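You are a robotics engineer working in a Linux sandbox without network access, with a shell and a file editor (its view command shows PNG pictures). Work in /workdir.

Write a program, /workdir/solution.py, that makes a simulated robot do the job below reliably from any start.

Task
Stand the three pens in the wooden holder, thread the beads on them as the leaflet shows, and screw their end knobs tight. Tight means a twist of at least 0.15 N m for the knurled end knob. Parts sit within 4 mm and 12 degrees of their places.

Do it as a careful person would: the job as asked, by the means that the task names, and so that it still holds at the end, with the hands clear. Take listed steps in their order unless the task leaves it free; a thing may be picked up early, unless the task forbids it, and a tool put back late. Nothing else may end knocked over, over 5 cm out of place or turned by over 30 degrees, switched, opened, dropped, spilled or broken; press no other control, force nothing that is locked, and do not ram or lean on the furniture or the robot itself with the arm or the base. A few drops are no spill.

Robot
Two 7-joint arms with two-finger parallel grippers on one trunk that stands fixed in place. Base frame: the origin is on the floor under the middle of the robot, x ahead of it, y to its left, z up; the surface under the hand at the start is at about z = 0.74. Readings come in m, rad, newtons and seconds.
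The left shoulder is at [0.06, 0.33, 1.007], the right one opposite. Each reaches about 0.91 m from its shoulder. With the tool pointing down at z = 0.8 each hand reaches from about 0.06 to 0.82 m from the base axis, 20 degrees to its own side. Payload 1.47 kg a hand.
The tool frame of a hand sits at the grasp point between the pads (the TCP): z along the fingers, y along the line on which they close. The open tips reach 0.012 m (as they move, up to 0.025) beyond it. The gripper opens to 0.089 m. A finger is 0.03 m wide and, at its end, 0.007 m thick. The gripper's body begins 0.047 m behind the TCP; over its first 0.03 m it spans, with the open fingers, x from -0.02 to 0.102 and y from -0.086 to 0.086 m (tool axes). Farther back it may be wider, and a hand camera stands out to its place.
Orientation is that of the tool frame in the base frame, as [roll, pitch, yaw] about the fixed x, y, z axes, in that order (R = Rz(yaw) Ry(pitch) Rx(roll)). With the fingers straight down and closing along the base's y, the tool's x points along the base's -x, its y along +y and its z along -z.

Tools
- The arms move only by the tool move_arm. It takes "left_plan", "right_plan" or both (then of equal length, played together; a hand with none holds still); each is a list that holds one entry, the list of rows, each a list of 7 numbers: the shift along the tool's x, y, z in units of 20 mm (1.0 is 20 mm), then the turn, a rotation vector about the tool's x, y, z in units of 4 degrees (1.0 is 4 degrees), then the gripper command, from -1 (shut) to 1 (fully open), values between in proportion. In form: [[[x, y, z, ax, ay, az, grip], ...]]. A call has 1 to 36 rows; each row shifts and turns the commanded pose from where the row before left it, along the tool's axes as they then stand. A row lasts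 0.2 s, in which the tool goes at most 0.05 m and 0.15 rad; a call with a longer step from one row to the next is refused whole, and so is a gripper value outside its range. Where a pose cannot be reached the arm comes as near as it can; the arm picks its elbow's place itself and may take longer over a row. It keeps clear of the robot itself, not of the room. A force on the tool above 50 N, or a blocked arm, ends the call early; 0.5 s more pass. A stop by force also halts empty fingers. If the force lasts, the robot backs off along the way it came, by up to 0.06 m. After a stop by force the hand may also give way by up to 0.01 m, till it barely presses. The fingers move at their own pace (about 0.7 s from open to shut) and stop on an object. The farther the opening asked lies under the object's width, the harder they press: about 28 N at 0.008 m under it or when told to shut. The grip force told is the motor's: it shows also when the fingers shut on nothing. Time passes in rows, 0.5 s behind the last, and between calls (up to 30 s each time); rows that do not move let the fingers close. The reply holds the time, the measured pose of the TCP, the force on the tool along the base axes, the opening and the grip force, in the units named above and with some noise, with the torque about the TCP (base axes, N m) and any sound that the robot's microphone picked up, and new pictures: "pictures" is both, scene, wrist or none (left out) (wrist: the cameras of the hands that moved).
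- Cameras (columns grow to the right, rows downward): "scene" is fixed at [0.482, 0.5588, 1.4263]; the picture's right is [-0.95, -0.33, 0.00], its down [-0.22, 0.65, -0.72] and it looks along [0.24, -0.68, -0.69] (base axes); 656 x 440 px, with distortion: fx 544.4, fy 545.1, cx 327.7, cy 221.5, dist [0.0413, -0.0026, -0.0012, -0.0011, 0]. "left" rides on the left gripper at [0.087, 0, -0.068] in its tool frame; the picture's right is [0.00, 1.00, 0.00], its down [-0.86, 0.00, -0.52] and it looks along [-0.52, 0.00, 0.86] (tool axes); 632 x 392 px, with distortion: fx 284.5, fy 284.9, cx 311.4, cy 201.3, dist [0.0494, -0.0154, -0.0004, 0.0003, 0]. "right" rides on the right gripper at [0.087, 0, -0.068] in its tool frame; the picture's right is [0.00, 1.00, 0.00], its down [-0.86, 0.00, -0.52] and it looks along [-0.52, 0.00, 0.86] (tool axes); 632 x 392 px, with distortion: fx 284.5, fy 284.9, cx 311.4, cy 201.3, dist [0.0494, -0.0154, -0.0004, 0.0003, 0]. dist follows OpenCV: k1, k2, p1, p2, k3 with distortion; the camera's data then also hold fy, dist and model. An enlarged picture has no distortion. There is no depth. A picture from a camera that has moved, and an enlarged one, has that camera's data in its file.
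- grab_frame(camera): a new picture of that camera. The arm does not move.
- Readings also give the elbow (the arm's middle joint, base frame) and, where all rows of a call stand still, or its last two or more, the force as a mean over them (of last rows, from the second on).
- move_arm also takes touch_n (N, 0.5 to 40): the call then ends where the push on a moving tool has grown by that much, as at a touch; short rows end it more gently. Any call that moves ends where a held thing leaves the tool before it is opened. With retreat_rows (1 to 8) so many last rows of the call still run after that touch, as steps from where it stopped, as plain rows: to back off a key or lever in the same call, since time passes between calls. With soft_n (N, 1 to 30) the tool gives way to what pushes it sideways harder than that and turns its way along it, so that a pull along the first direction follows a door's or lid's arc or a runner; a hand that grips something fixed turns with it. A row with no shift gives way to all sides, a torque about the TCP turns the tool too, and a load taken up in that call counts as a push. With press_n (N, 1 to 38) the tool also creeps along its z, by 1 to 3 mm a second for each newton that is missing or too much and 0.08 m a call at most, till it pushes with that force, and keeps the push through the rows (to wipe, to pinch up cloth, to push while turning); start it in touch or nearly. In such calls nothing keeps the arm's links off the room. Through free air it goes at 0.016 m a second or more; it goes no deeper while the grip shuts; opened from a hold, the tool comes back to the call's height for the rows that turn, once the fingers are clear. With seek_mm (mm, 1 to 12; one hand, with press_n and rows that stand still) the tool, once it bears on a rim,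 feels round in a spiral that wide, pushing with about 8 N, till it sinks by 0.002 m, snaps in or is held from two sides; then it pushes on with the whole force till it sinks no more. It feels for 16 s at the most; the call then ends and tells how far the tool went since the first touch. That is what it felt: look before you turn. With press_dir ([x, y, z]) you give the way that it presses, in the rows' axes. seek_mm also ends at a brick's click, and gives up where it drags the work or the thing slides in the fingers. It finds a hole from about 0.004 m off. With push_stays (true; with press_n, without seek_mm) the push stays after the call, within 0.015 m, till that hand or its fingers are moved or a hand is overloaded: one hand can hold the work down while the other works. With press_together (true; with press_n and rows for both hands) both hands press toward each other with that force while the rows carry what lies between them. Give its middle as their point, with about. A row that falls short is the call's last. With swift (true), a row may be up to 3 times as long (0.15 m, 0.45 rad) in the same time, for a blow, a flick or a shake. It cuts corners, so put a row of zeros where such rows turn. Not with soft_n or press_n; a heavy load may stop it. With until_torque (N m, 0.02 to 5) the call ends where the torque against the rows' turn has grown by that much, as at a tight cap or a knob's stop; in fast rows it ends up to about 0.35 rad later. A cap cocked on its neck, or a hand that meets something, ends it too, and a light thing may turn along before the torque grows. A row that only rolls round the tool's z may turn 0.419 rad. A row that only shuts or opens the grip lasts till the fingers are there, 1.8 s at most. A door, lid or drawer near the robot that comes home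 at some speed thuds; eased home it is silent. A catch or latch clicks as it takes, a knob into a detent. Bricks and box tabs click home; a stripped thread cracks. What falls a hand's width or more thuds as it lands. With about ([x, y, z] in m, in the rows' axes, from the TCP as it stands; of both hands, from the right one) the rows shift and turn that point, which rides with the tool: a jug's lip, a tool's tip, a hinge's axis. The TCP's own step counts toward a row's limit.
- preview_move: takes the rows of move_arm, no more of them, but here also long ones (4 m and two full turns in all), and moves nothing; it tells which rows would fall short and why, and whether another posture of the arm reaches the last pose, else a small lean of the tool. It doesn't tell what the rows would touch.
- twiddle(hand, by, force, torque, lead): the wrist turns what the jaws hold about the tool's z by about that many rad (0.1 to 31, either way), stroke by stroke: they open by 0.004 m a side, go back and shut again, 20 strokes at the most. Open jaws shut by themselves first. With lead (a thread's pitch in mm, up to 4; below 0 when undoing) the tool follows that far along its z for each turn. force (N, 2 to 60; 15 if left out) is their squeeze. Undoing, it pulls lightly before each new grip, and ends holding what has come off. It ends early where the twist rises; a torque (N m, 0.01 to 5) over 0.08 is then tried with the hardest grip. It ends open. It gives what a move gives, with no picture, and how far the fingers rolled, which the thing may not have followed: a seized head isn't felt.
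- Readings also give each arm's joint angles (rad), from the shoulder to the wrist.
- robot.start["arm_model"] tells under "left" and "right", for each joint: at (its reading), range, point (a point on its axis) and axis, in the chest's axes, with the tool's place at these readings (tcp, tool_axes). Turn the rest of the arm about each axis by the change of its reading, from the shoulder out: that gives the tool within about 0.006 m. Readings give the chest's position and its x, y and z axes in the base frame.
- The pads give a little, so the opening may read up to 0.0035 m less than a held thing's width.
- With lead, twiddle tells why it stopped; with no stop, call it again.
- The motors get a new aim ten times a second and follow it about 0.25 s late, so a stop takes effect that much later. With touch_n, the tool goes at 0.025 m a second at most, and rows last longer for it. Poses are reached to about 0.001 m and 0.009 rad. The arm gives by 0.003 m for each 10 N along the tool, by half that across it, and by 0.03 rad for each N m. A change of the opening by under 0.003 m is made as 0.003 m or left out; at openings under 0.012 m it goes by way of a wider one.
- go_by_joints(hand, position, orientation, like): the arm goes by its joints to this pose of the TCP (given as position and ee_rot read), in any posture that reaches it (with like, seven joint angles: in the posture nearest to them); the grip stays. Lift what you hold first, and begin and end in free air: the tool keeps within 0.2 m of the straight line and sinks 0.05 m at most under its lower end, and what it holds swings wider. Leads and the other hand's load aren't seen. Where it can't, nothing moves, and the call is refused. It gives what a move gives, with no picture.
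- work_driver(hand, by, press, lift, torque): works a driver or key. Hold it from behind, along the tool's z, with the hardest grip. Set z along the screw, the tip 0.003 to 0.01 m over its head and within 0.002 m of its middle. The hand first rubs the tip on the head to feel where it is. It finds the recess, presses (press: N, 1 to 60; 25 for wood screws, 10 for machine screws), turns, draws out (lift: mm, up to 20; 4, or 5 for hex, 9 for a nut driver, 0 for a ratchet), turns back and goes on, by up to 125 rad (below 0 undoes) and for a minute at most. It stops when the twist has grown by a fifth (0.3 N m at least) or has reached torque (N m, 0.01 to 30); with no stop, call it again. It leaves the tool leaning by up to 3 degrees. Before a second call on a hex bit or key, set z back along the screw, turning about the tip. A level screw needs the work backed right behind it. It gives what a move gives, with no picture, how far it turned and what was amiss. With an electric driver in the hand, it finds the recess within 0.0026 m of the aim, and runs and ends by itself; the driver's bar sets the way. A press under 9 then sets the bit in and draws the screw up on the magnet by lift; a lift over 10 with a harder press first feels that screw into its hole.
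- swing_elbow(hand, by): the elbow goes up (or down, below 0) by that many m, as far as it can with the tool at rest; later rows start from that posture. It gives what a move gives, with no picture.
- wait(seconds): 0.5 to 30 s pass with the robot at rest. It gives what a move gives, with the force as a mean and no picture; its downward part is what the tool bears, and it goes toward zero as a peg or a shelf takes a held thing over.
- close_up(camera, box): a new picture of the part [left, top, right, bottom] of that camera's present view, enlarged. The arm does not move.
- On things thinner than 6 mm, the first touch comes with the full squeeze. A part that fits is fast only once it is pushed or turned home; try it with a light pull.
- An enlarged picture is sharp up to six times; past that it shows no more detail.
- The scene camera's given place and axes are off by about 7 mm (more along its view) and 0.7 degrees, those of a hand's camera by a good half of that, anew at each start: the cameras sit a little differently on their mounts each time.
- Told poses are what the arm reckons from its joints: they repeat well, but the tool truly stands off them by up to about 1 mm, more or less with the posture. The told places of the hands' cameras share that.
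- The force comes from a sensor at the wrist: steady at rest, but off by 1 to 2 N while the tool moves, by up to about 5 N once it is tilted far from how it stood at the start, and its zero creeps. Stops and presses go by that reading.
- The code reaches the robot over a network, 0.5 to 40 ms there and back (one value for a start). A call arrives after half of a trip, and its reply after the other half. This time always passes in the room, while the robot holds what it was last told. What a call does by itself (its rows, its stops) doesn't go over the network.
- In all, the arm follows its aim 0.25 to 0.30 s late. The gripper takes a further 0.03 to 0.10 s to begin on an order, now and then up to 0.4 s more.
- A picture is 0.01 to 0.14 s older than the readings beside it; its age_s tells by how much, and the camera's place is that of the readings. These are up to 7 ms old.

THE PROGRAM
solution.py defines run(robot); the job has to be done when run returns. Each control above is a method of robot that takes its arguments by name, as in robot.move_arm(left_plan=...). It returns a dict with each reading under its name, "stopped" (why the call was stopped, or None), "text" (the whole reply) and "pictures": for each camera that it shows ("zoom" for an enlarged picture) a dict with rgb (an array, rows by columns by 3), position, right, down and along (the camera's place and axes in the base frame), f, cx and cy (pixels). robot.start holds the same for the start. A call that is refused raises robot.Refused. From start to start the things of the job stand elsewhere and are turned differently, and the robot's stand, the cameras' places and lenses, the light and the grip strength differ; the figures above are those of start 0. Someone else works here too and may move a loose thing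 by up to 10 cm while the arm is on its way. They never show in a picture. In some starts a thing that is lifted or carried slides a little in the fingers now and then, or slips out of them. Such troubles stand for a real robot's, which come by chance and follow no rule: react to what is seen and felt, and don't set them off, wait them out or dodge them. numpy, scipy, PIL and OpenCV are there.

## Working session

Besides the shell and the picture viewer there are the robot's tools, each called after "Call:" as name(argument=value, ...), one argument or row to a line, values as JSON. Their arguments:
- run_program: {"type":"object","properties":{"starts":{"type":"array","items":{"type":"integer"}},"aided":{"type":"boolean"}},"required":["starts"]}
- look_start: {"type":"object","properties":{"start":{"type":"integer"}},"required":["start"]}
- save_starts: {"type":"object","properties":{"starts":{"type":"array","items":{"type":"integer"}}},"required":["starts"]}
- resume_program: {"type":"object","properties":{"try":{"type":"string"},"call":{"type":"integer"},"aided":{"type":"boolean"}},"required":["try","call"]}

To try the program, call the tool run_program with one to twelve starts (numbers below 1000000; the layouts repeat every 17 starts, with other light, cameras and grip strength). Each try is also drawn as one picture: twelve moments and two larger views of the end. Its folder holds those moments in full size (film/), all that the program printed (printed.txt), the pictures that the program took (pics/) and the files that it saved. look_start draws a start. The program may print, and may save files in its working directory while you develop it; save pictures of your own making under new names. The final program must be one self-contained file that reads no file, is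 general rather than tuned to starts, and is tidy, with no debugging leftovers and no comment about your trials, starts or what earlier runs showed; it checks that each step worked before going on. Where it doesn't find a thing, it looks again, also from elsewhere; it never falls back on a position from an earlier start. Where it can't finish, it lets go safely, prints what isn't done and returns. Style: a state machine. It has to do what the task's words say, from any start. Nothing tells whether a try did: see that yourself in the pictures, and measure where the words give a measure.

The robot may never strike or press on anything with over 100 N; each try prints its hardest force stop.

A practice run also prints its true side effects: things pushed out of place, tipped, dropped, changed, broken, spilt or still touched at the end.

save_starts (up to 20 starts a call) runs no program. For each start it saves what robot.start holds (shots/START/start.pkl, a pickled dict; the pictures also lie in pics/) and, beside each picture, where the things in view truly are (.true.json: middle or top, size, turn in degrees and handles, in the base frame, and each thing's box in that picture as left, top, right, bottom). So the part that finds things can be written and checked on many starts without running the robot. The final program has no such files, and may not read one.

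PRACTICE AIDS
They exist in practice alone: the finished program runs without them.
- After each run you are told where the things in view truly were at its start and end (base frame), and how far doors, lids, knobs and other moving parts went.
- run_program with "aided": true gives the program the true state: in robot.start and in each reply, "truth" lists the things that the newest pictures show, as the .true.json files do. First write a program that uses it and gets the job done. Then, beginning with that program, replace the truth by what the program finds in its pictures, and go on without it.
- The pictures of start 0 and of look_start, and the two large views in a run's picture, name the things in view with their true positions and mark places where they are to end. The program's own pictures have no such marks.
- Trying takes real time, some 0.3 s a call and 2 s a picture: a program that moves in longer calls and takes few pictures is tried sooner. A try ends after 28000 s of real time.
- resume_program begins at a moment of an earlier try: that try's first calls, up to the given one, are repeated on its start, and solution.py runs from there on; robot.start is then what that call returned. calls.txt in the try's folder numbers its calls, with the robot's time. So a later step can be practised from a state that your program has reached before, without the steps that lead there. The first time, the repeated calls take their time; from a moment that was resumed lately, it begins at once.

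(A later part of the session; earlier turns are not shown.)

Call:
run_program(
  starts=[17,18,19,20,22,40,24,26,27,29,31,32],
  aided=true,
)

```text
start 17: the program ran to its end; ended at 1035 s after 701 calls; force stops 0; side effects: none; picture: runs/030_start17/film.png
truly, at the start (base frame, m): wooden pen holder middle [0.715, -0.034, 0.761], turned -165.0 degrees; pink bead pen middle [0.753, 0.167, 0.758], turned 8.0 degrees; white round bead middle [0.688, -0.26, 0.752], turned -95.0 degrees; red flower bead middle [0.636, -0.164, 0.752], turned -95.0 degrees; yellow round bead middle [0.744, -0.311, 0.752], turned -95.0 degrees; teal bead pen middle [0.761, 0.112, 0.758], turned 8.0 degrees; orange round bead middle [0.624, -0.301, 0.752], turned -95.0 degrees; white flower bead middle [0.752, -0.22, 0.752], turned -95.0 degrees; blue round bead middle [0.696, -0.169, 0.752], turned -95.0 degrees; purple bead pen middle [0.746, 0.223, 0.758], turned 8.0 degrees; green round bead middle [0.632, -0.209, 0.752], turned -95.0 degrees; yellow flower bead middle [0.684, -0.307, 0.752], turned -95.0 degrees; pink round bead middle [0.755, -0.174, 0.752], turned -95.0 degrees; knurled end knob middle [0.645, 0.209, 0.752], turned 98.0 degrees; knurled end knob middle [0.652, 0.154, 0.752], turned 98.0 degrees; knurled end knob middle [0.66, 0.098, 0.752], turned 98.0 degrees
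truly, at the end (base frame, m): wooden pen holder middle [0.418, 0.02, 0.761], turned -164.0 degrees; pink bead pen middle [0.472, 0.033, 0.816], turned -104.0 degrees; white round bead middle [0.473, 0.032, 0.84], turned -57.0 degrees; red flower bead middle [0.473, 0.032, 0.856], turned -15.0 degrees; yellow round bead middle [0.473, 0.031, 0.872], turned -16.0 degrees; teal bead pen middle [0.418, 0.019, 0.816], turned -105.0 degrees; orange round bead middle [0.419, 0.018, 0.84], turned -53.0 degrees; white flower bead middle [0.42, 0.017, 0.856], turned -9.0 degrees; blue round bead middle [0.419, 0.017, 0.872], turned -171.0 degrees; purple bead pen middle [0.364, 0.004, 0.816], turned -106.0 degrees; green round bead middle [0.364, 0.004, 0.84], turned -56.0 degrees; yellow flower bead middle [0.365, 0.003, 0.856], turned -11.0 degrees; pink round bead middle [0.364, 0.003, 0.872], turned -170.0 degrees; knurled end knob middle [0.473, 0.031, 0.888], turned -151.0 degrees; knurled end knob middle [0.364, 0.003, 0.888], turned -150.0 degrees; knurled end knob middle [0.419, 0.017, 0.888], turned -141.0 degrees
All three pens are done. [699 finish  t=1030]

start 18: the program ran to its end; ended at 1021 s after 689 calls; force stops 0; side effects: none; picture: runs/030_start18/film.png
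truly, at the start (base frame, m): wooden pen holder middle [0.66, -0.028, 0.761], turned -13.0 degrees; pink bead pen middle [0.727, 0.181, 0.758], turned 12.0 degrees; white round bead middle [0.703, -0.259, 0.752], turned -84.0 degrees; red flower bead middle [0.634, -0.174, 0.752], turned -84.0 degrees; yellow round bead middle [0.768, -0.298, 0.752], turned -84.0 degrees; teal bead pen middle [0.738, 0.126, 0.758], turned 12.0 degrees; orange round bead middle [0.649, -0.311, 0.752], turned -84.0 degrees; white flower bead middle [0.758, -0.207, 0.752], turned -84.0 degrees; blue round bead middle [0.693, -0.167, 0.752], turned -84.0 degrees; purple bead pen middle [0.715, 0.236, 0.758], turned 12.0 degrees; green round bead middle [0.639, -0.22, 0.752], turned -84.0 degrees; yellow flower bead middle [0.709, -0.305, 0.752], turned -84.0 degrees; pink round bead middle [0.753, -0.16, 0.752], turned -84.0 degrees; knurled end knob middle [0.615, 0.215, 0.752], turned 102.0 degrees; knurled end knob middle [0.627, 0.16, 0.752], turned 102.0 degrees; knurled end knob middle [0.639, 0.105, 0.752], turned 102.0 degrees
truly, at the end (base frame, m): wooden pen holder middle [0.414, 0.015, 0.761], turned 16.0 degrees; pink bead pen middle [0.361, -0.002, 0.816], turned -104.0 degrees; white round bead middle [0.361, -0.003, 0.84], turned -15.0 degrees; red flower bead middle [0.361, -0.004, 0.856], turned -4.0 degrees; yellow round bead middle [0.361, -0.004, 0.872], turned -12.0 degrees; teal bead pen middle [0.414, 0.014, 0.816], turned -104.0 degrees; orange round bead middle [0.414, 0.013, 0.84], turned -9.0 degrees; white flower bead middle [0.415, 0.013, 0.856], turned -8.0 degrees; blue round bead middle [0.414, 0.013, 0.872], turned -7.0 degrees; purple bead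 pen middle [0.468, 0.031, 0.816], turned -105.0 degrees; green round bead middle [0.468, 0.031, 0.84], turned -17.0 degrees; yellow flower bead middle [0.468, 0.031, 0.856], turned -13.0 degrees; pink round bead middle [0.468, 0.031, 0.872], turned -174.0 degrees; knurled end knob middle [0.362, -0.004, 0.888], turned -160.0 degrees; knurled end knob middle [0.468, 0.031, 0.888], turned -158.0 degrees; knurled end knob middle [0.414, 0.013, 0.888], turned -154.0 degrees
All three pens are done. [687 finish  t=1015]

start 19: the program ran to its end; ended at 1114 s after 771 calls; force stops 0; side effects: none; picture: runs/030_start19/film.png
truly, at the start (base frame, m): wooden pen holder middle [0.632, 0.023, 0.761], turned -5.0 degrees; pink bead pen middle [0.708, 0.225, 0.758], turned 3.0 degrees; white round bead middle [0.616, -0.205, 0.752], turned -94.0 degrees; red flower bead middle [0.563, -0.109, 0.752], turned -94.0 degrees; yellow round bead middle [0.673, -0.255, 0.752], turned -94.0 degrees; teal bead pen middle [0.711, 0.169, 0.758], turned 3.0 degrees; orange round bead middle [0.553, -0.246, 0.752], turned -94.0 degrees; white flower bead middle [0.679, -0.164, 0.752], turned -94.0 degrees; blue round bead middle [0.623, -0.113, 0.752], turned -94.0 degrees; purple bead pen middle [0.705, 0.281, 0.758], turned 3.0 degrees; green round bead middle [0.56, -0.155, 0.752], turned -94.0 degrees; yellow flower bead middle [0.613, -0.252, 0.752], turned -94.0 degrees; pink round bead middle [0.683, -0.118, 0.752], turned -94.0 degrees; knurled end knob middle [0.603, 0.276, 0.752], turned 93.0 degrees; knurled end knob middle [0.606, 0.22, 0.752], turned 93.0 degrees; knurled end knob middle [0.609, 0.164, 0.752], turned 93.0 degrees
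truly, at the end (base frame, m): wooden pen holder middle [0.411, 0.019, 0.761], turned 16.0 degrees; pink bead pen middle [0.356, 0.002, 0.816], turned -104.0 degrees; white round bead middle [0.355, 0.001, 0.84], turned 6.0 degrees; red flower bead middle [0.355, 0.001, 0.856], turned -12.0 degrees; yellow round bead middle [0.355, 0.0, 0.872], turned -12.0 degrees; teal bead pen middle [0.41, 0.019, 0.816], turned -104.0 degrees; orange round bead middle [0.409, 0.018, 0.84], turned -54.0 degrees; white flower bead middle [0.409, 0.018, 0.856], turned -8.0 degrees; blue round bead middle [0.409, 0.018, 0.872], turned -171.0 degrees; purple bead pen middle [0.464, 0.035, 0.816], turned -105.0 degrees; green round bead middle [0.464, 0.036, 0.84], turned -59.0 degrees; yellow flower bead middle [0.463, 0.036, 0.856], turned -9.0 degrees; pink round bead middle [0.463, 0.036, 0.872], turned -170.0 degrees; knurled end knob middle [0.355, 0.0, 0.888], turned -153.0 degrees; knurled end knob middle [0.408, 0.018, 0.888], turned -85.0 degrees; knurled end knob middle [0.463, 0.036, 0.888], turned -154.0 degrees
Trouble: the white round bead does not go onto the rod. [155 thread_bead white round bead t=240]
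Trouble: the knob of the pink pen is not where it was. [397 pick_turned knob of the pink pen t=543]
Trouble: the fingers met something beside the knob of the teal pen. [514 pick_turned knob of the teal pen t=723]
Trouble: the fingers met something beside the knob of the teal pen. [525 pick_turned knob of the teal pen t=735]
Trouble: the fingers met something beside the knob of the teal pen. [536 pick_turned knob of the teal pen t=747]
Trouble: the fingers met something beside the knob of the teal pen. [547 pick_turned knob of the teal pen t=759]
All three pens are done. [769 finish  t=1110]

start 20: the program ran to its end; ended at 1113 s after 730 calls; force stops 0; side effects: none; picture: runs/030_start20/film.png
truly, at the start (base frame, m): wooden pen holder middle [0.633, -0.073, 0.761], turned -169.0 degrees; pink bead pen middle [0.657, 0.149, 0.758], turned -2.0 degrees; white round bead middle [0.573, -0.293, 0.752], turned -91.0 degrees; red flower bead middle [0.515, -0.2, 0.752], turned -91.0 degrees; yellow round bead middle [0.632, -0.34, 0.752], turned -91.0 degrees; teal bead pen middle [0.655, 0.093, 0.758], turned -2.0 degrees; orange round bead middle [0.512, -0.337, 0.752], turned -91.0 degrees; white flower bead middle [0.634, -0.249, 0.752], turned -91.0 degrees; blue round bead middle [0.575, -0.201, 0.752], turned -91.0 degrees; purple bead pen middle [0.658, 0.205, 0.758], turned -2.0 degrees; green round bead middle [0.514, -0.245, 0.752], turned -91.0 degrees; yellow flower bead middle [0.572, -0.339, 0.752], turned -91.0 degrees; pink round bead middle [0.635, -0.202, 0.752], turned -91.0 degrees; knurled end knob middle [0.556, 0.207, 0.752], turned 88.0 degrees; knurled end knob middle [0.555, 0.151, 0.752], turned 88.0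 degrees; knurled end knob middle [0.553, 0.095, 0.752], turned 88.0 degrees
truly, at the end (base frame, m): wooden pen holder middle [0.416, 0.018, 0.761], turned -164.0 degrees; pink bead pen middle [0.471, 0.032, 0.816], turned -105.0 degrees; white round bead middle [0.471, 0.032, 0.84], turned -65.0 degrees; red flower bead middle [0.472, 0.031, 0.856], turned -8.0 degrees; yellow round bead middle [0.471, 0.031, 0.872], turned -25.0 degrees; teal bead pen middle [0.417, 0.017, 0.816], turned -104.0 degrees; orange round bead middle [0.416, 0.016, 0.84], turned -62.0 degrees; white flower bead middle [0.418, 0.015, 0.856], turned -11.0 degrees; blue round bead middle [0.417, 0.014, 0.872], turned -18.0 degrees; purple bead pen middle [0.363, 0.002, 0.816], turned -105.0 degrees; green round bead middle [0.362, 0.001, 0.84], turned -51.0 degrees; yellow flower bead middle [0.363, 0.001, 0.856], turned -11.0 degrees; pink round bead middle [0.363, 0.0, 0.872], turned -16.0 degrees; knurled end knob middle [0.471, 0.03, 0.888], turned -162.0 degrees; knurled end knob middle [0.417, 0.014, 0.888], turned -157.0 degrees; knurled end knob middle [0.363, 0.0, 0.888], turned -122.0 degrees
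All three pens are done. [728 finish  t=1108]

start 22: the program ran to its end; ended at 1086 s after 735 calls; force stops 0; side effects: none; picture: runs/030_start22/film.png
truly, at the start (base frame, m): wooden pen holder middle [0.643, -0.013, 0.761], turned 80.0 degrees; pink bead pen middle [0.64, 0.197, 0.758], turned 0.0 degrees; white round bead middle [0.602, -0.255, 0.752], turned -93.0 degrees; red flower bead middle [0.547, -0.16, 0.752], turned -93.0 degrees; yellow round bead middle [0.659, -0.304, 0.752], turned -93.0 degrees; teal bead pen middle [0.64, 0.141, 0.758], turned 0.0 degrees; orange round bead middle [0.539, -0.297, 0.752], turned -93.0 degrees; white flower bead middle [0.664, -0.213, 0.752], turned -93.0 degrees; blue round bead middle [0.607, -0.163, 0.752], turned -93.0 degrees; purple bead pen middle [0.64, 0.253, 0.758], turned 0.0 degrees; green round bead middle [0.544, -0.205, 0.752], turned -93.0 degrees; yellow flower bead middle [0.599, -0.301, 0.752], turned -93.0 degrees; pink round bead middle [0.667, -0.166, 0.752], turned -93.0 degrees; knurled end knob middle [0.538, 0.253, 0.752], turned 90.0 degrees; knurled end knob middle [0.538, 0.197, 0.752], turned 90.0 degrees; knurled end knob middle [0.538, 0.141, 0.752], turned 90.0 degrees
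truly, at the end (base frame, m): wooden pen holder middle [0.418, 0.018, 0.761], turned 15.0 degrees; pink bead pen middle [0.365, 0.002, 0.816], turned -105.0 degrees; white round bead middle [0.366, 0.001, 0.84], turned -85.0 degrees; red flower bead middle [0.366, 0.0, 0.856], turned -13.0 degrees; yellow round bead middle [0.365, -0.001, 0.872], turned -32.0 degrees; teal bead pen middle [0.419, 0.017, 0.816], turned -105.0 degrees; orange round bead middle [0.418, 0.016, 0.84], turned -51.0 degrees; white flower bead middle [0.42, 0.015, 0.856], turned -10.0 degrees; blue round bead middle [0.419, 0.014, 0.872], turned -20.0 degrees; purple bead pen middle [0.472, 0.032, 0.816], turned -105.0 degrees; green round bead middle [0.473, 0.031, 0.84], turned -59.0 degrees; yellow flower bead middle [0.473, 0.031, 0.856], turned -12.0 degrees; pink round bead middle [0.472, 0.031, 0.872], turned -170.0 degrees; knurled end knob middle [0.472, 0.031, 0.888], turned -137.0 degrees; knurled end knob middle [0.365, -0.001, 0.888], turned -164.0 degrees; knurled end knob middle [0.419, 0.014, 0.888], turned -144.0 degrees
Trouble: the knob of the teal pen is not where it was. [501 pick_turned knob of the teal pen t=720]
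All three pens are done. [733 finish  t=1080]

start 40: the program ran to its end; ended at 32 s after 27 calls; force stops 0; side effects: none; picture: runs/030_start40/film.png
truly, at the start (base frame, m): wooden pen holder middle [0.617, -0.133, 0.761], turned -117.0 degrees; pink bead pen middle [0.658, 0.088, 0.758], turned 3.0 degrees; white round bead middle [0.618, -0.376, 0.752], turned -90.0 degrees; red flower bead middle [0.558, -0.284, 0.752], turned -90.0 degrees; yellow round bead middle [0.678, -0.422, 0.752], turned -90.0 degrees; teal bead pen middle [0.662, 0.032, 0.758], turned 3.0 degrees; orange round bead middle [0.558, -0.422, 0.752], turned -90.0 degrees; white flower bead middle [0.678, -0.33, 0.752], turned -90.0 degrees; blue round bead middle [0.618, -0.284, 0.752], turned -90.0 degrees; purple bead pen middle [0.655, 0.144, 0.758], turned 3.0 degrees; green round bead middle [0.558, -0.33, 0.752], turned -90.0 degrees; yellow flower bead middle [0.618, -0.422, 0.752], turned -90.0 degrees; pink round bead middle [0.678, -0.284, 0.752], turned -90.0 degrees; knurled end knob middle [0.553, 0.138, 0.752], turned 93.0 degrees; knurled end knob middle [0.556, 0.082, 0.752], turned 93.0 degrees; knurled end knob middle [0.56, 0.026, 0.752], turned 93.0 degrees
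truly, at the end (base frame, m): wooden pen holder middle [0.617, -0.133, 0.761], turned -117.0 degrees; pink bead pen middle [0.658, 0.088, 0.758], turned 3.0 degrees; white round bead middle [0.618, -0.376, 0.752], turned -90.0 degrees; red flower bead middle [0.558, -0.284, 0.752], turned -90.0 degrees; yellow round bead middle [0.678, -0.422, 0.752], turned -90.0 degrees; teal bead pen middle [0.662, 0.032, 0.758], turned 3.0 degrees; orange round bead middle [0.558, -0.422, 0.752], turned -90.0 degrees; white flower bead middle [0.678, -0.33, 0.752], turned -90.0 degrees; blue round bead middle [0.618, -0.284, 0.752], turned -90.0 degrees; purple bead pen middle [0.655, 0.144, 0.758], turned 3.0 degrees; green round bead middle [0.558, -0.33, 0.752], turned -90.0 degrees; yellow flower bead middle [0.618, -0.422, 0.752], turned -90.0 degrees; pink round bead middle [0.678, -0.284, 0.752], turned -90.0 degrees; knurled end knob middle [0.553, 0.138, 0.752], turned 93.0 degrees; knurled end knob middle [0.556, 0.082, 0.752], turned 93.0 degrees; knurled end knob middle [0.56, 0.026, 0.752], turned 93.0 degrees
Trouble: right arm: the pose is out of reach. [0 survey  t=0]
Trouble: right arm: the pose is out of reach. [6 find_holder  t=11]
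Trouble: right arm: the pose is out of reach. [11 find_holder  t=17]
Trouble: right arm: the pose is out of reach. [14 find_holder  t=20]
Trouble: right arm: the pose is out of reach. [17 find_holder  t=23]
Trouble: right arm: the pose is out of reach. [20 find_holder  t=26]
Trouble: right arm: the pose is out of reach. [23 find_holder  t=28]
Trouble: right arm: the pose is out of reach. [26 find_holder  t=31]
dev stop at recover None

start 24: the program ran to its end; ended at 1022 s after 703 calls; force stops 0; side effects: none; picture: runs/030_start24/film.png
truly, at the start (base frame, m): wooden pen holder middle [0.71, 0.028, 0.761], turned 7.0 degrees; pink bead pen middle [0.7, 0.221, 0.758], turned -11.0 degrees; white round bead middle [0.638, -0.205, 0.752], turned -83.0 degrees; red flower bead middle [0.567, -0.122, 0.752], turned -83.0 degrees; yellow round bead middle [0.704, -0.243, 0.752], turned -83.0 degrees; teal bead pen middle [0.689, 0.166, 0.758], turned -11.0 degrees; orange round bead middle [0.585, -0.259, 0.752], turned -83.0 degrees; white flower bead middle [0.692, -0.152, 0.752], turned -83.0 degrees; blue round bead middle [0.627, -0.114, 0.752], turned -83.0 degrees; purple bead pen middle [0.711, 0.276, 0.758], turned -11.0 degrees; green round bead middle [0.573, -0.167, 0.752], turned -83.0 degrees; yellow flower bead middle [0.645, -0.251, 0.752], turned -83.0 degrees; pink round bead middle [0.686, -0.106, 0.752], turned -83.0 degrees; knurled end knob middle [0.611, 0.296, 0.752], turned 79.0 degrees; knurled end knob middle [0.6, 0.241, 0.752], turned 79.0 degrees; knurled end knob middle [0.589, 0.186, 0.752], turned 79.0 degrees
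truly, at the end (base frame, m): wooden pen holder middle [0.414, 0.015, 0.761], turned 16.0 degrees; pink bead pen middle [0.361, -0.002, 0.816], turned -104.0 degrees; red flower bead middle [0.361, -0.004, 0.856], turned -11.0 degrees; yellow round bead middle [0.361, -0.005, 0.872], turned -21.0 degrees; teal bead pen middle [0.414, 0.014, 0.816], turned -104.0 degrees; white flower bead middle [0.415, 0.012, 0.856], turned -9.0 degrees; blue round bead middle [0.414, 0.012, 0.872], turned -10.0 degrees; purple bead pen middle [0.468, 0.031, 0.816], turned -105.0 degrees; green round bead middle [0.469, 0.031, 0.84], turned -5.0 degrees; yellow flower bead middle [0.469, 0.03, 0.856], turned -12.0 degrees; pink round bead middle [0.468, 0.03, 0.872], turned -13.0 degrees; knurled end knob middle [0.468, 0.03, 0.888], turned -139.0 degrees; knurled end knob middle [0.361, -0.004, 0.888], turned -157.0 degrees; knurled end knob middle [0.414, 0.011, 0.888], turned -154.0 degrees; blue flower bead middle [0.579, -0.213, 0.752], turned -83.0 degrees; folded pink t-shirt middle [0.628, -0.431, 0.771], turned -89.0 degrees
All three pens are done. [701 finish  t=1018]

start 26: the program ran to its end; ended at 1051 s after 708 calls; force stops 0; side effects: none; picture: runs/030_start26/film.png
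truly, at the start (base frame, m): wooden pen holder middle [0.666, 0.025, 0.761], turned 62.0 degrees; pink bead pen middle [0.653, 0.237, 0.758], turned -1.0 degrees; white round bead middle [0.668, -0.226, 0.752], turned -90.0 degrees; red flower bead middle [0.608, -0.134, 0.752], turned -90.0 degrees; yellow round bead middle [0.728, -0.272, 0.752], turned -90.0 degrees; teal bead pen middle [0.652, 0.181, 0.758], turned -1.0 degrees; orange round bead middle [0.608, -0.272, 0.752], turned -90.0 degrees; white flower bead middle [0.728, -0.18, 0.752], turned -90.0 degrees; blue round bead middle [0.668, -0.134, 0.752], turned -90.0 degrees; purple bead pen middle [0.654, 0.293, 0.758], turned -1.0 degrees; green round bead middle [0.608, -0.18, 0.752], turned -90.0 degrees; yellow flower bead middle [0.668, -0.272, 0.752], turned -90.0 degrees; pink round bead middle [0.728, -0.134, 0.752], turned -90.0 degrees; knurled end knob middle [0.552, 0.295, 0.752], turned 89.0 degrees; knurled end knob middle [0.551, 0.239, 0.752], turned 89.0 degrees; knurled end knob middle [0.55, 0.183, 0.752], turned 89.0 degrees
truly, at the end (base frame, m): wooden pen holder middle [0.413, 0.017, 0.761], turned 15.0 degrees; pink bead pen middle [0.36, 0.001, 0.816], turned -105.0 degrees; white round bead middle [0.359, 0.0, 0.84], turned -52.0 degrees; red flower bead middle [0.361, -0.001, 0.856], turned -12.0 degrees; yellow round bead middle [0.36, -0.002, 0.872], turned -10.0 degrees; teal bead pen middle [0.413, 0.015, 0.816], turned -106.0 degrees; orange round bead middle [0.414, 0.014, 0.84], turned -65.0 degrees; white flower bead middle [0.414, 0.014, 0.856], turned -12.0 degrees; blue round bead middle [0.413, 0.014, 0.872], turned -18.0 degrees; purple bead pen middle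 [0.468, 0.029, 0.816], turned -105.0 degrees; green round bead middle [0.468, 0.029, 0.84], turned -15.0 degrees; yellow flower bead middle [0.469, 0.028, 0.856], turned -15.0 degrees; pink round bead middle [0.468, 0.028, 0.872], turned 175.0 degrees; knurled end knob middle [0.468, 0.027, 0.888], turned -147.0 degrees; knurled end knob middle [0.36, -0.001, 0.888], turned -167.0 degrees; knurled end knob middle [0.413, 0.014, 0.888], turned -142.0 degrees
All three pens are done. [706 finish  t=1046]

start 27: the program ran to its end; ended at 746 s after 520 calls; force stops 0; side effects: none; picture: runs/030_start27/film.png
truly, at the start (base frame, m): wooden pen holder middle [0.612, -0.017, 0.761], turned 153.0 degrees; pink bead pen middle [0.651, 0.189, 0.758], turned 4.0 degrees; white round bead middle [0.633, -0.273, 0.752], turned -91.0 degrees; red flower bead middle [0.575, -0.181, 0.752], turned -91.0 degrees; yellow round bead middle [0.692, -0.32, 0.752], turned -91.0 degrees; teal bead pen middle [0.655, 0.134, 0.758], turned 4.0 degrees; orange round bead middle [0.572, -0.318, 0.752], turned -91.0 degrees; white flower bead middle [0.694, -0.229, 0.752], turned -91.0 degrees; blue round bead middle [0.635, -0.181, 0.752], turned -91.0 degrees; purple bead pen middle [0.647, 0.245, 0.758], turned 4.0 degrees; green round bead middle [0.574, -0.226, 0.752], turned -91.0 degrees; yellow flower bead middle [0.632, -0.32, 0.752], turned -91.0 degrees; pink round bead middle [0.695, -0.182, 0.752], turned -91.0 degrees; knurled end knob middle [0.545, 0.238, 0.752], turned 94.0 degrees; knurled end knob middle [0.549, 0.182, 0.752], turned 94.0 degrees; knurled end knob middle [0.553, 0.127, 0.752], turned 94.0 degrees
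truly, at the end (base frame, m): wooden pen holder middle [0.418, 0.018, 0.761], turned -165.0 degrees; pink bead pen middle [0.472, 0.031, 0.816], turned -107.0 degrees; white round bead middle [0.472, 0.031, 0.84], turned -51.0 degrees; red flower bead middle [0.473, 0.03, 0.856], turned -14.0 degrees; yellow round bead middle [0.472, 0.03, 0.872], turned -12.0 degrees; teal bead pen middle [0.418, 0.017, 0.816], turned -105.0 degrees; orange round bead middle [0.419, 0.016, 0.84], turned -65.0 degrees; white flower bead middle [0.419, 0.016, 0.856], turned -3.0 degrees; blue round bead middle [0.418, 0.016, 0.872], turned -27.0 degrees; purple bead pen middle [0.364, 0.003, 0.816], turned -105.0 degrees; green round bead middle [0.364, 0.003, 0.84], turned -7.0 degrees; yellow flower bead middle [0.365, 0.002, 0.856], turned -4.0 degrees; pink round bead middle [0.365, 0.002, 0.872], turned -8.0 degrees; knurled end knob middle [0.545, 0.238, 0.752], turned 94.0 degrees; knurled end knob middle [0.472, 0.03, 0.888], turned 176.0 degrees; knurled end knob middle [0.418, 0.015, 0.892], turned -73.0 degrees
Trouble: the knob is not on its pen. [507 run_down knob of the teal pen t=727]
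Trouble: right arm: the pose is out of reach. [509 recover knob of the teal pen t=732]
Trouble: left arm: the pose is out of reach. [514 recover knob of the teal pen t=741]
Trouble: left arm: the pose is out of reach. [515 recover knob of the teal pen t=742]
Trouble: left arm: the pose is out of reach. [516 recover knob of the teal pen t=743]
Trouble: left arm: the pose is out of reach. [517 recover knob of the teal pen t=744]
Trouble: left arm: the pose is out of reach. [518 recover knob of the teal pen t=745]
Trouble: left arm: the pose is out of reach. [519 recover knob of the teal pen t=745]
dev stop at recover knob of the teal pen

start 29: the program ran to its end; ended at 1055 s after 694 calls; force stops 0; side effects: none; picture: runs/030_start29/film.png
truly, at the start (base frame, m): wooden pen holder middle [0.779, -0.082, 0.761], turned -130.0 degrees; pink bead pen middle [0.754, 0.134, 0.758], turned -3.0 degrees; white round bead middle [0.709, -0.318, 0.752], turned -86.0 degrees; red flower bead middle [0.642, -0.231, 0.752], turned -86.0 degrees; yellow round bead middle [0.772, -0.359, 0.752], turned -86.0 degrees; teal bead pen middle [0.751, 0.078, 0.758], turned -3.0 degrees; orange round bead middle [0.653, -0.368, 0.752], turned -86.0 degrees; white flower bead middle [0.765, -0.268, 0.752], turned -86.0 degrees; blue round bead middle [0.702, -0.226, 0.752], turned -86.0 degrees; purple bead pen middle [0.757, 0.19, 0.758], turned -3.0 degrees; green round bead middle [0.646, -0.277, 0.752], turned -86.0 degrees; yellow flower bead middle [0.713, -0.364, 0.752], turned -86.0 degrees; pink round bead middle [0.762, -0.221, 0.752], turned -86.0 degrees; knurled end knob middle [0.655, 0.195, 0.752], turned 87.0 degrees; knurled end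 knob middle [0.652, 0.14, 0.752], turned 87.0 degrees; knurled end knob middle [0.649, 0.084, 0.752], turned 87.0 degrees
truly, at the end (base frame, m): wooden pen holder middle [0.42, 0.02, 0.761], turned -164.0 degrees; pink bead pen middle [0.473, 0.036, 0.816], turned -105.0 degrees; white round bead middle [0.473, 0.037, 0.84], turned -66.0 degrees; red flower bead middle [0.473, 0.037, 0.856], turned -9.0 degrees; yellow round bead middle [0.473, 0.037, 0.872], turned -17.0 degrees; teal bead pen middle [0.42, 0.019, 0.816], turned -105.0 degrees; orange round bead middle [0.42, 0.018, 0.84], turned -13.0 degrees; white flower bead middle [0.421, 0.018, 0.856], turned -11.0 degrees; blue round bead middle [0.42, 0.018, 0.872], turned -6.0 degrees; purple bead pen middle [0.366, 0.004, 0.816], turned -106.0 degrees; green round bead middle [0.366, 0.003, 0.84], turned -16.0 degrees; yellow flower bead middle [0.367, 0.003, 0.856], turned -11.0 degrees; pink round bead middle [0.367, 0.002, 0.872], turned -9.0 degrees; knurled end knob middle [0.473, 0.037, 0.888], turned -151.0 degrees; knurled end knob middle [0.42, 0.018, 0.888], turned -147.0 degrees; knurled end knob middle [0.367, 0.002, 0.888], turned -177.0 degrees
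Trouble: left arm: the pose is out of reach. [119 stand_pen pink pen t=189]
All three pens are done. [692 finish  t=1050]

start 31: the program ran to its end; ended at 1037 s after 701 calls; force stops 0; side effects: none; picture: runs/030_start31/film.png
truly, at the start (base frame, m): wooden pen holder middle [0.666, -0.031, 0.761], turned -178.0 degrees; pink bead pen middle [0.694, 0.153, 0.758], turned -5.0 degrees; white round bead middle [0.64, -0.256, 0.752], turned -91.0 degrees; red flower bead middle [0.581, -0.164, 0.752], turned -91.0 degrees; yellow round bead middle [0.699, -0.302, 0.752], turned -91.0 degrees; teal bead pen middle [0.689, 0.097, 0.758], turned -5.0 degrees; orange round bead middle [0.579, -0.301, 0.752], turned -91.0 degrees; white flower bead middle [0.7, -0.211, 0.752], turned -91.0 degrees; blue round bead middle [0.641, -0.164, 0.752], turned -91.0 degrees; purple bead pen middle [0.699, 0.208, 0.758], turned -5.0 degrees; green round bead middle [0.58, -0.209, 0.752], turned -91.0 degrees; yellow flower bead middle [0.639, -0.303, 0.752], turned -91.0 degrees; pink round bead middle [0.701, -0.164, 0.752], turned -91.0 degrees; knurled end knob middle [0.597, 0.217, 0.752], turned 85.0 degrees; knurled end knob middle [0.592, 0.161, 0.752], turned 85.0 degrees; knurled end knob middle [0.588, 0.105, 0.752], turned 85.0 degrees
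truly, at the end (base frame, m): wooden pen holder middle [0.413, 0.014, 0.761], turned -164.0 degrees; pink bead pen middle [0.467, 0.028, 0.816], turned -104.0 degrees; white round bead middle [0.466, 0.027, 0.84], turned -50.0 degrees; red flower bead middle [0.467, 0.027, 0.856], turned -9.0 degrees; yellow round bead middle [0.467, 0.027, 0.872], turned -23.0 degrees; teal bead pen middle [0.414, 0.013, 0.816], turned -104.0 degrees; orange round bead middle [0.414, 0.013, 0.84], turned -62.0 degrees; white flower bead middle [0.415, 0.013, 0.856], turned -6.0 degrees; blue round bead middle [0.415, 0.012, 0.872], turned -12.0 degrees; purple bead pen middle [0.359, -0.002, 0.816], turned -106.0 degrees; green round bead middle [0.359, -0.002, 0.84], turned -9.0 degrees; yellow flower bead middle [0.36, -0.003, 0.856], turned -11.0 degrees; pink round bead middle [0.36, -0.003, 0.872], turned 173.0 degrees; knurled end knob middle [0.467, 0.026, 0.888], turned -122.0 degrees; knurled end knob middle [0.36, -0.003, 0.888], turned -158.0 degrees; knurled end knob middle [0.415, 0.012, 0.888], turned -136.0 degrees
Trouble: the holder was moved. [12 fetch_holder  t=26]
All three pens are done. [699 finish  t=1032]

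start 32: the program ran to its end; ended at 265 s after 172 calls; force stops 8, the hardest at 60 N; side effects: none; picture: runs/030_start32/film.png
truly, at the start (base frame, m): wooden pen holder middle [0.696, 0.073, 0.761], turned 174.0 degrees; pink bead pen middle [0.663, 0.236, 0.758], turned 1.0 degrees; white round bead middle [0.641, -0.213, 0.752], turned -96.0 degrees; red flower bead middle [0.591, -0.116, 0.752], turned -96.0 degrees; yellow round bead middle [0.696, -0.265, 0.752], turned -96.0 degrees; teal bead pen middle [0.664, 0.18, 0.758], turned 1.0 degrees; orange round bead middle [0.577, -0.252, 0.752], turned -96.0 degrees; white flower bead middle [0.706, -0.175, 0.752], turned -96.0 degrees; blue round bead middle [0.651, -0.122, 0.752], turned -96.0 degrees; purple bead pen middle [0.663, 0.292, 0.758], turned 1.0 degrees; green round bead middle [0.587, -0.161, 0.752], turned -96.0 degrees; yellow flower bead middle [0.636, -0.26, 0.752], turned -96.0 degrees; pink round bead middle [0.711, -0.128, 0.752], turned -96.0 degrees; knurled end knob middle [0.561, 0.291, 0.752], turned 91.0 degrees; knurled end knob middle [0.561, 0.235, 0.752], turned 91.0 degrees; knurled end knob middle [0.562, 0.179, 0.752], turned 91.0 degrees
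truly, at the end (base frame, m): wooden pen holder middle [0.416, 0.015, 0.761], turned -165.0 degrees; pink bead pen middle [0.47, 0.031, 0.816], turned -105.0 degrees; white round bead middle [0.641, -0.213, 0.752], turned -96.0 degrees; red flower bead middle [0.591, -0.116, 0.752], turned -96.0 degrees; yellow round bead middle [0.696, -0.265, 0.752], turned -96.0 degrees; teal bead pen middle [0.415, 0.015, 0.816], turned -105.0 degrees; orange round bead middle [0.577, -0.252, 0.752], turned -96.0 degrees; white flower bead middle [0.706, -0.175, 0.752], turned -96.0 degrees; blue round bead middle [0.651, -0.122, 0.752], turned -96.0 degrees; purple bead pen middle [0.363, 0.0, 0.816], turned -105.0 degrees; green round bead middle [0.587, -0.161, 0.752], turned -96.0 degrees; yellow flower bead middle [0.636, -0.26, 0.752], turned -96.0 degrees; pink round bead middle [0.711, -0.128, 0.752], turned -96.0 degrees; knurled end knob middle [0.561, 0.235, 0.752], turned 91.0 degrees; knurled end knob middle [0.562, 0.179, 0.752], turned 91.0 degrees; folded pink t-shirt middle [0.628, -0.431, 0.771], turned -89.0 degrees
Trouble: right arm: stopped in row 18 (right hand): the force on the tool passed its limit at 57 N (the readings are from after the stop); the commanded pose is now the measured one. [150 pick_turned white round bead t=229]
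Trouble: right arm: stopped in row 12 (right hand): the force on the tool passed its limit at 54 N (the readings are from after the stop); the commanded pose is now the measured one. [153 find_part white round bead t=238]
Trouble: right arm: stopped in row 5 (right hand): the force on the tool passed its limit at 57 N (the readings are from after the stop); the commanded pose is now the measured one. [156 find_part white round bead t=244]
Trouble: right arm: stopped in row 5 (right hand): the force on the tool passed its limit at 57 N (the readings are from after the stop); the commanded pose is now the measured one. [159 find_part white round bead t=248]
Trouble: right arm: stopped in row 5 (right hand): the force on the tool passed its limit at 57 N (the readings are from after the stop); the commanded pose is now the measured one. [162 find_part white round bead t=252]
Trouble: right arm: stopped in row 5 (right hand): the force on the tool passed its limit at 59 N (the readings are from after the stop); the commanded pose is now the measured one. [165 find_part white round bead t=255]
Trouble: right arm: stopped in row 5 (right hand): the force on the tool passed its limit at 58 N (the readings are from after the stop); the commanded pose is now the measured one. [168 find_part white round bead t=259]
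Trouble: right arm: stopped in row 5 (right hand): the force on the tool passed its limit at 60 N (the readings are from after the stop); the commanded pose is now the measured one. [171 find_part white round bead t=263]
dev stop at recover white round bead
```

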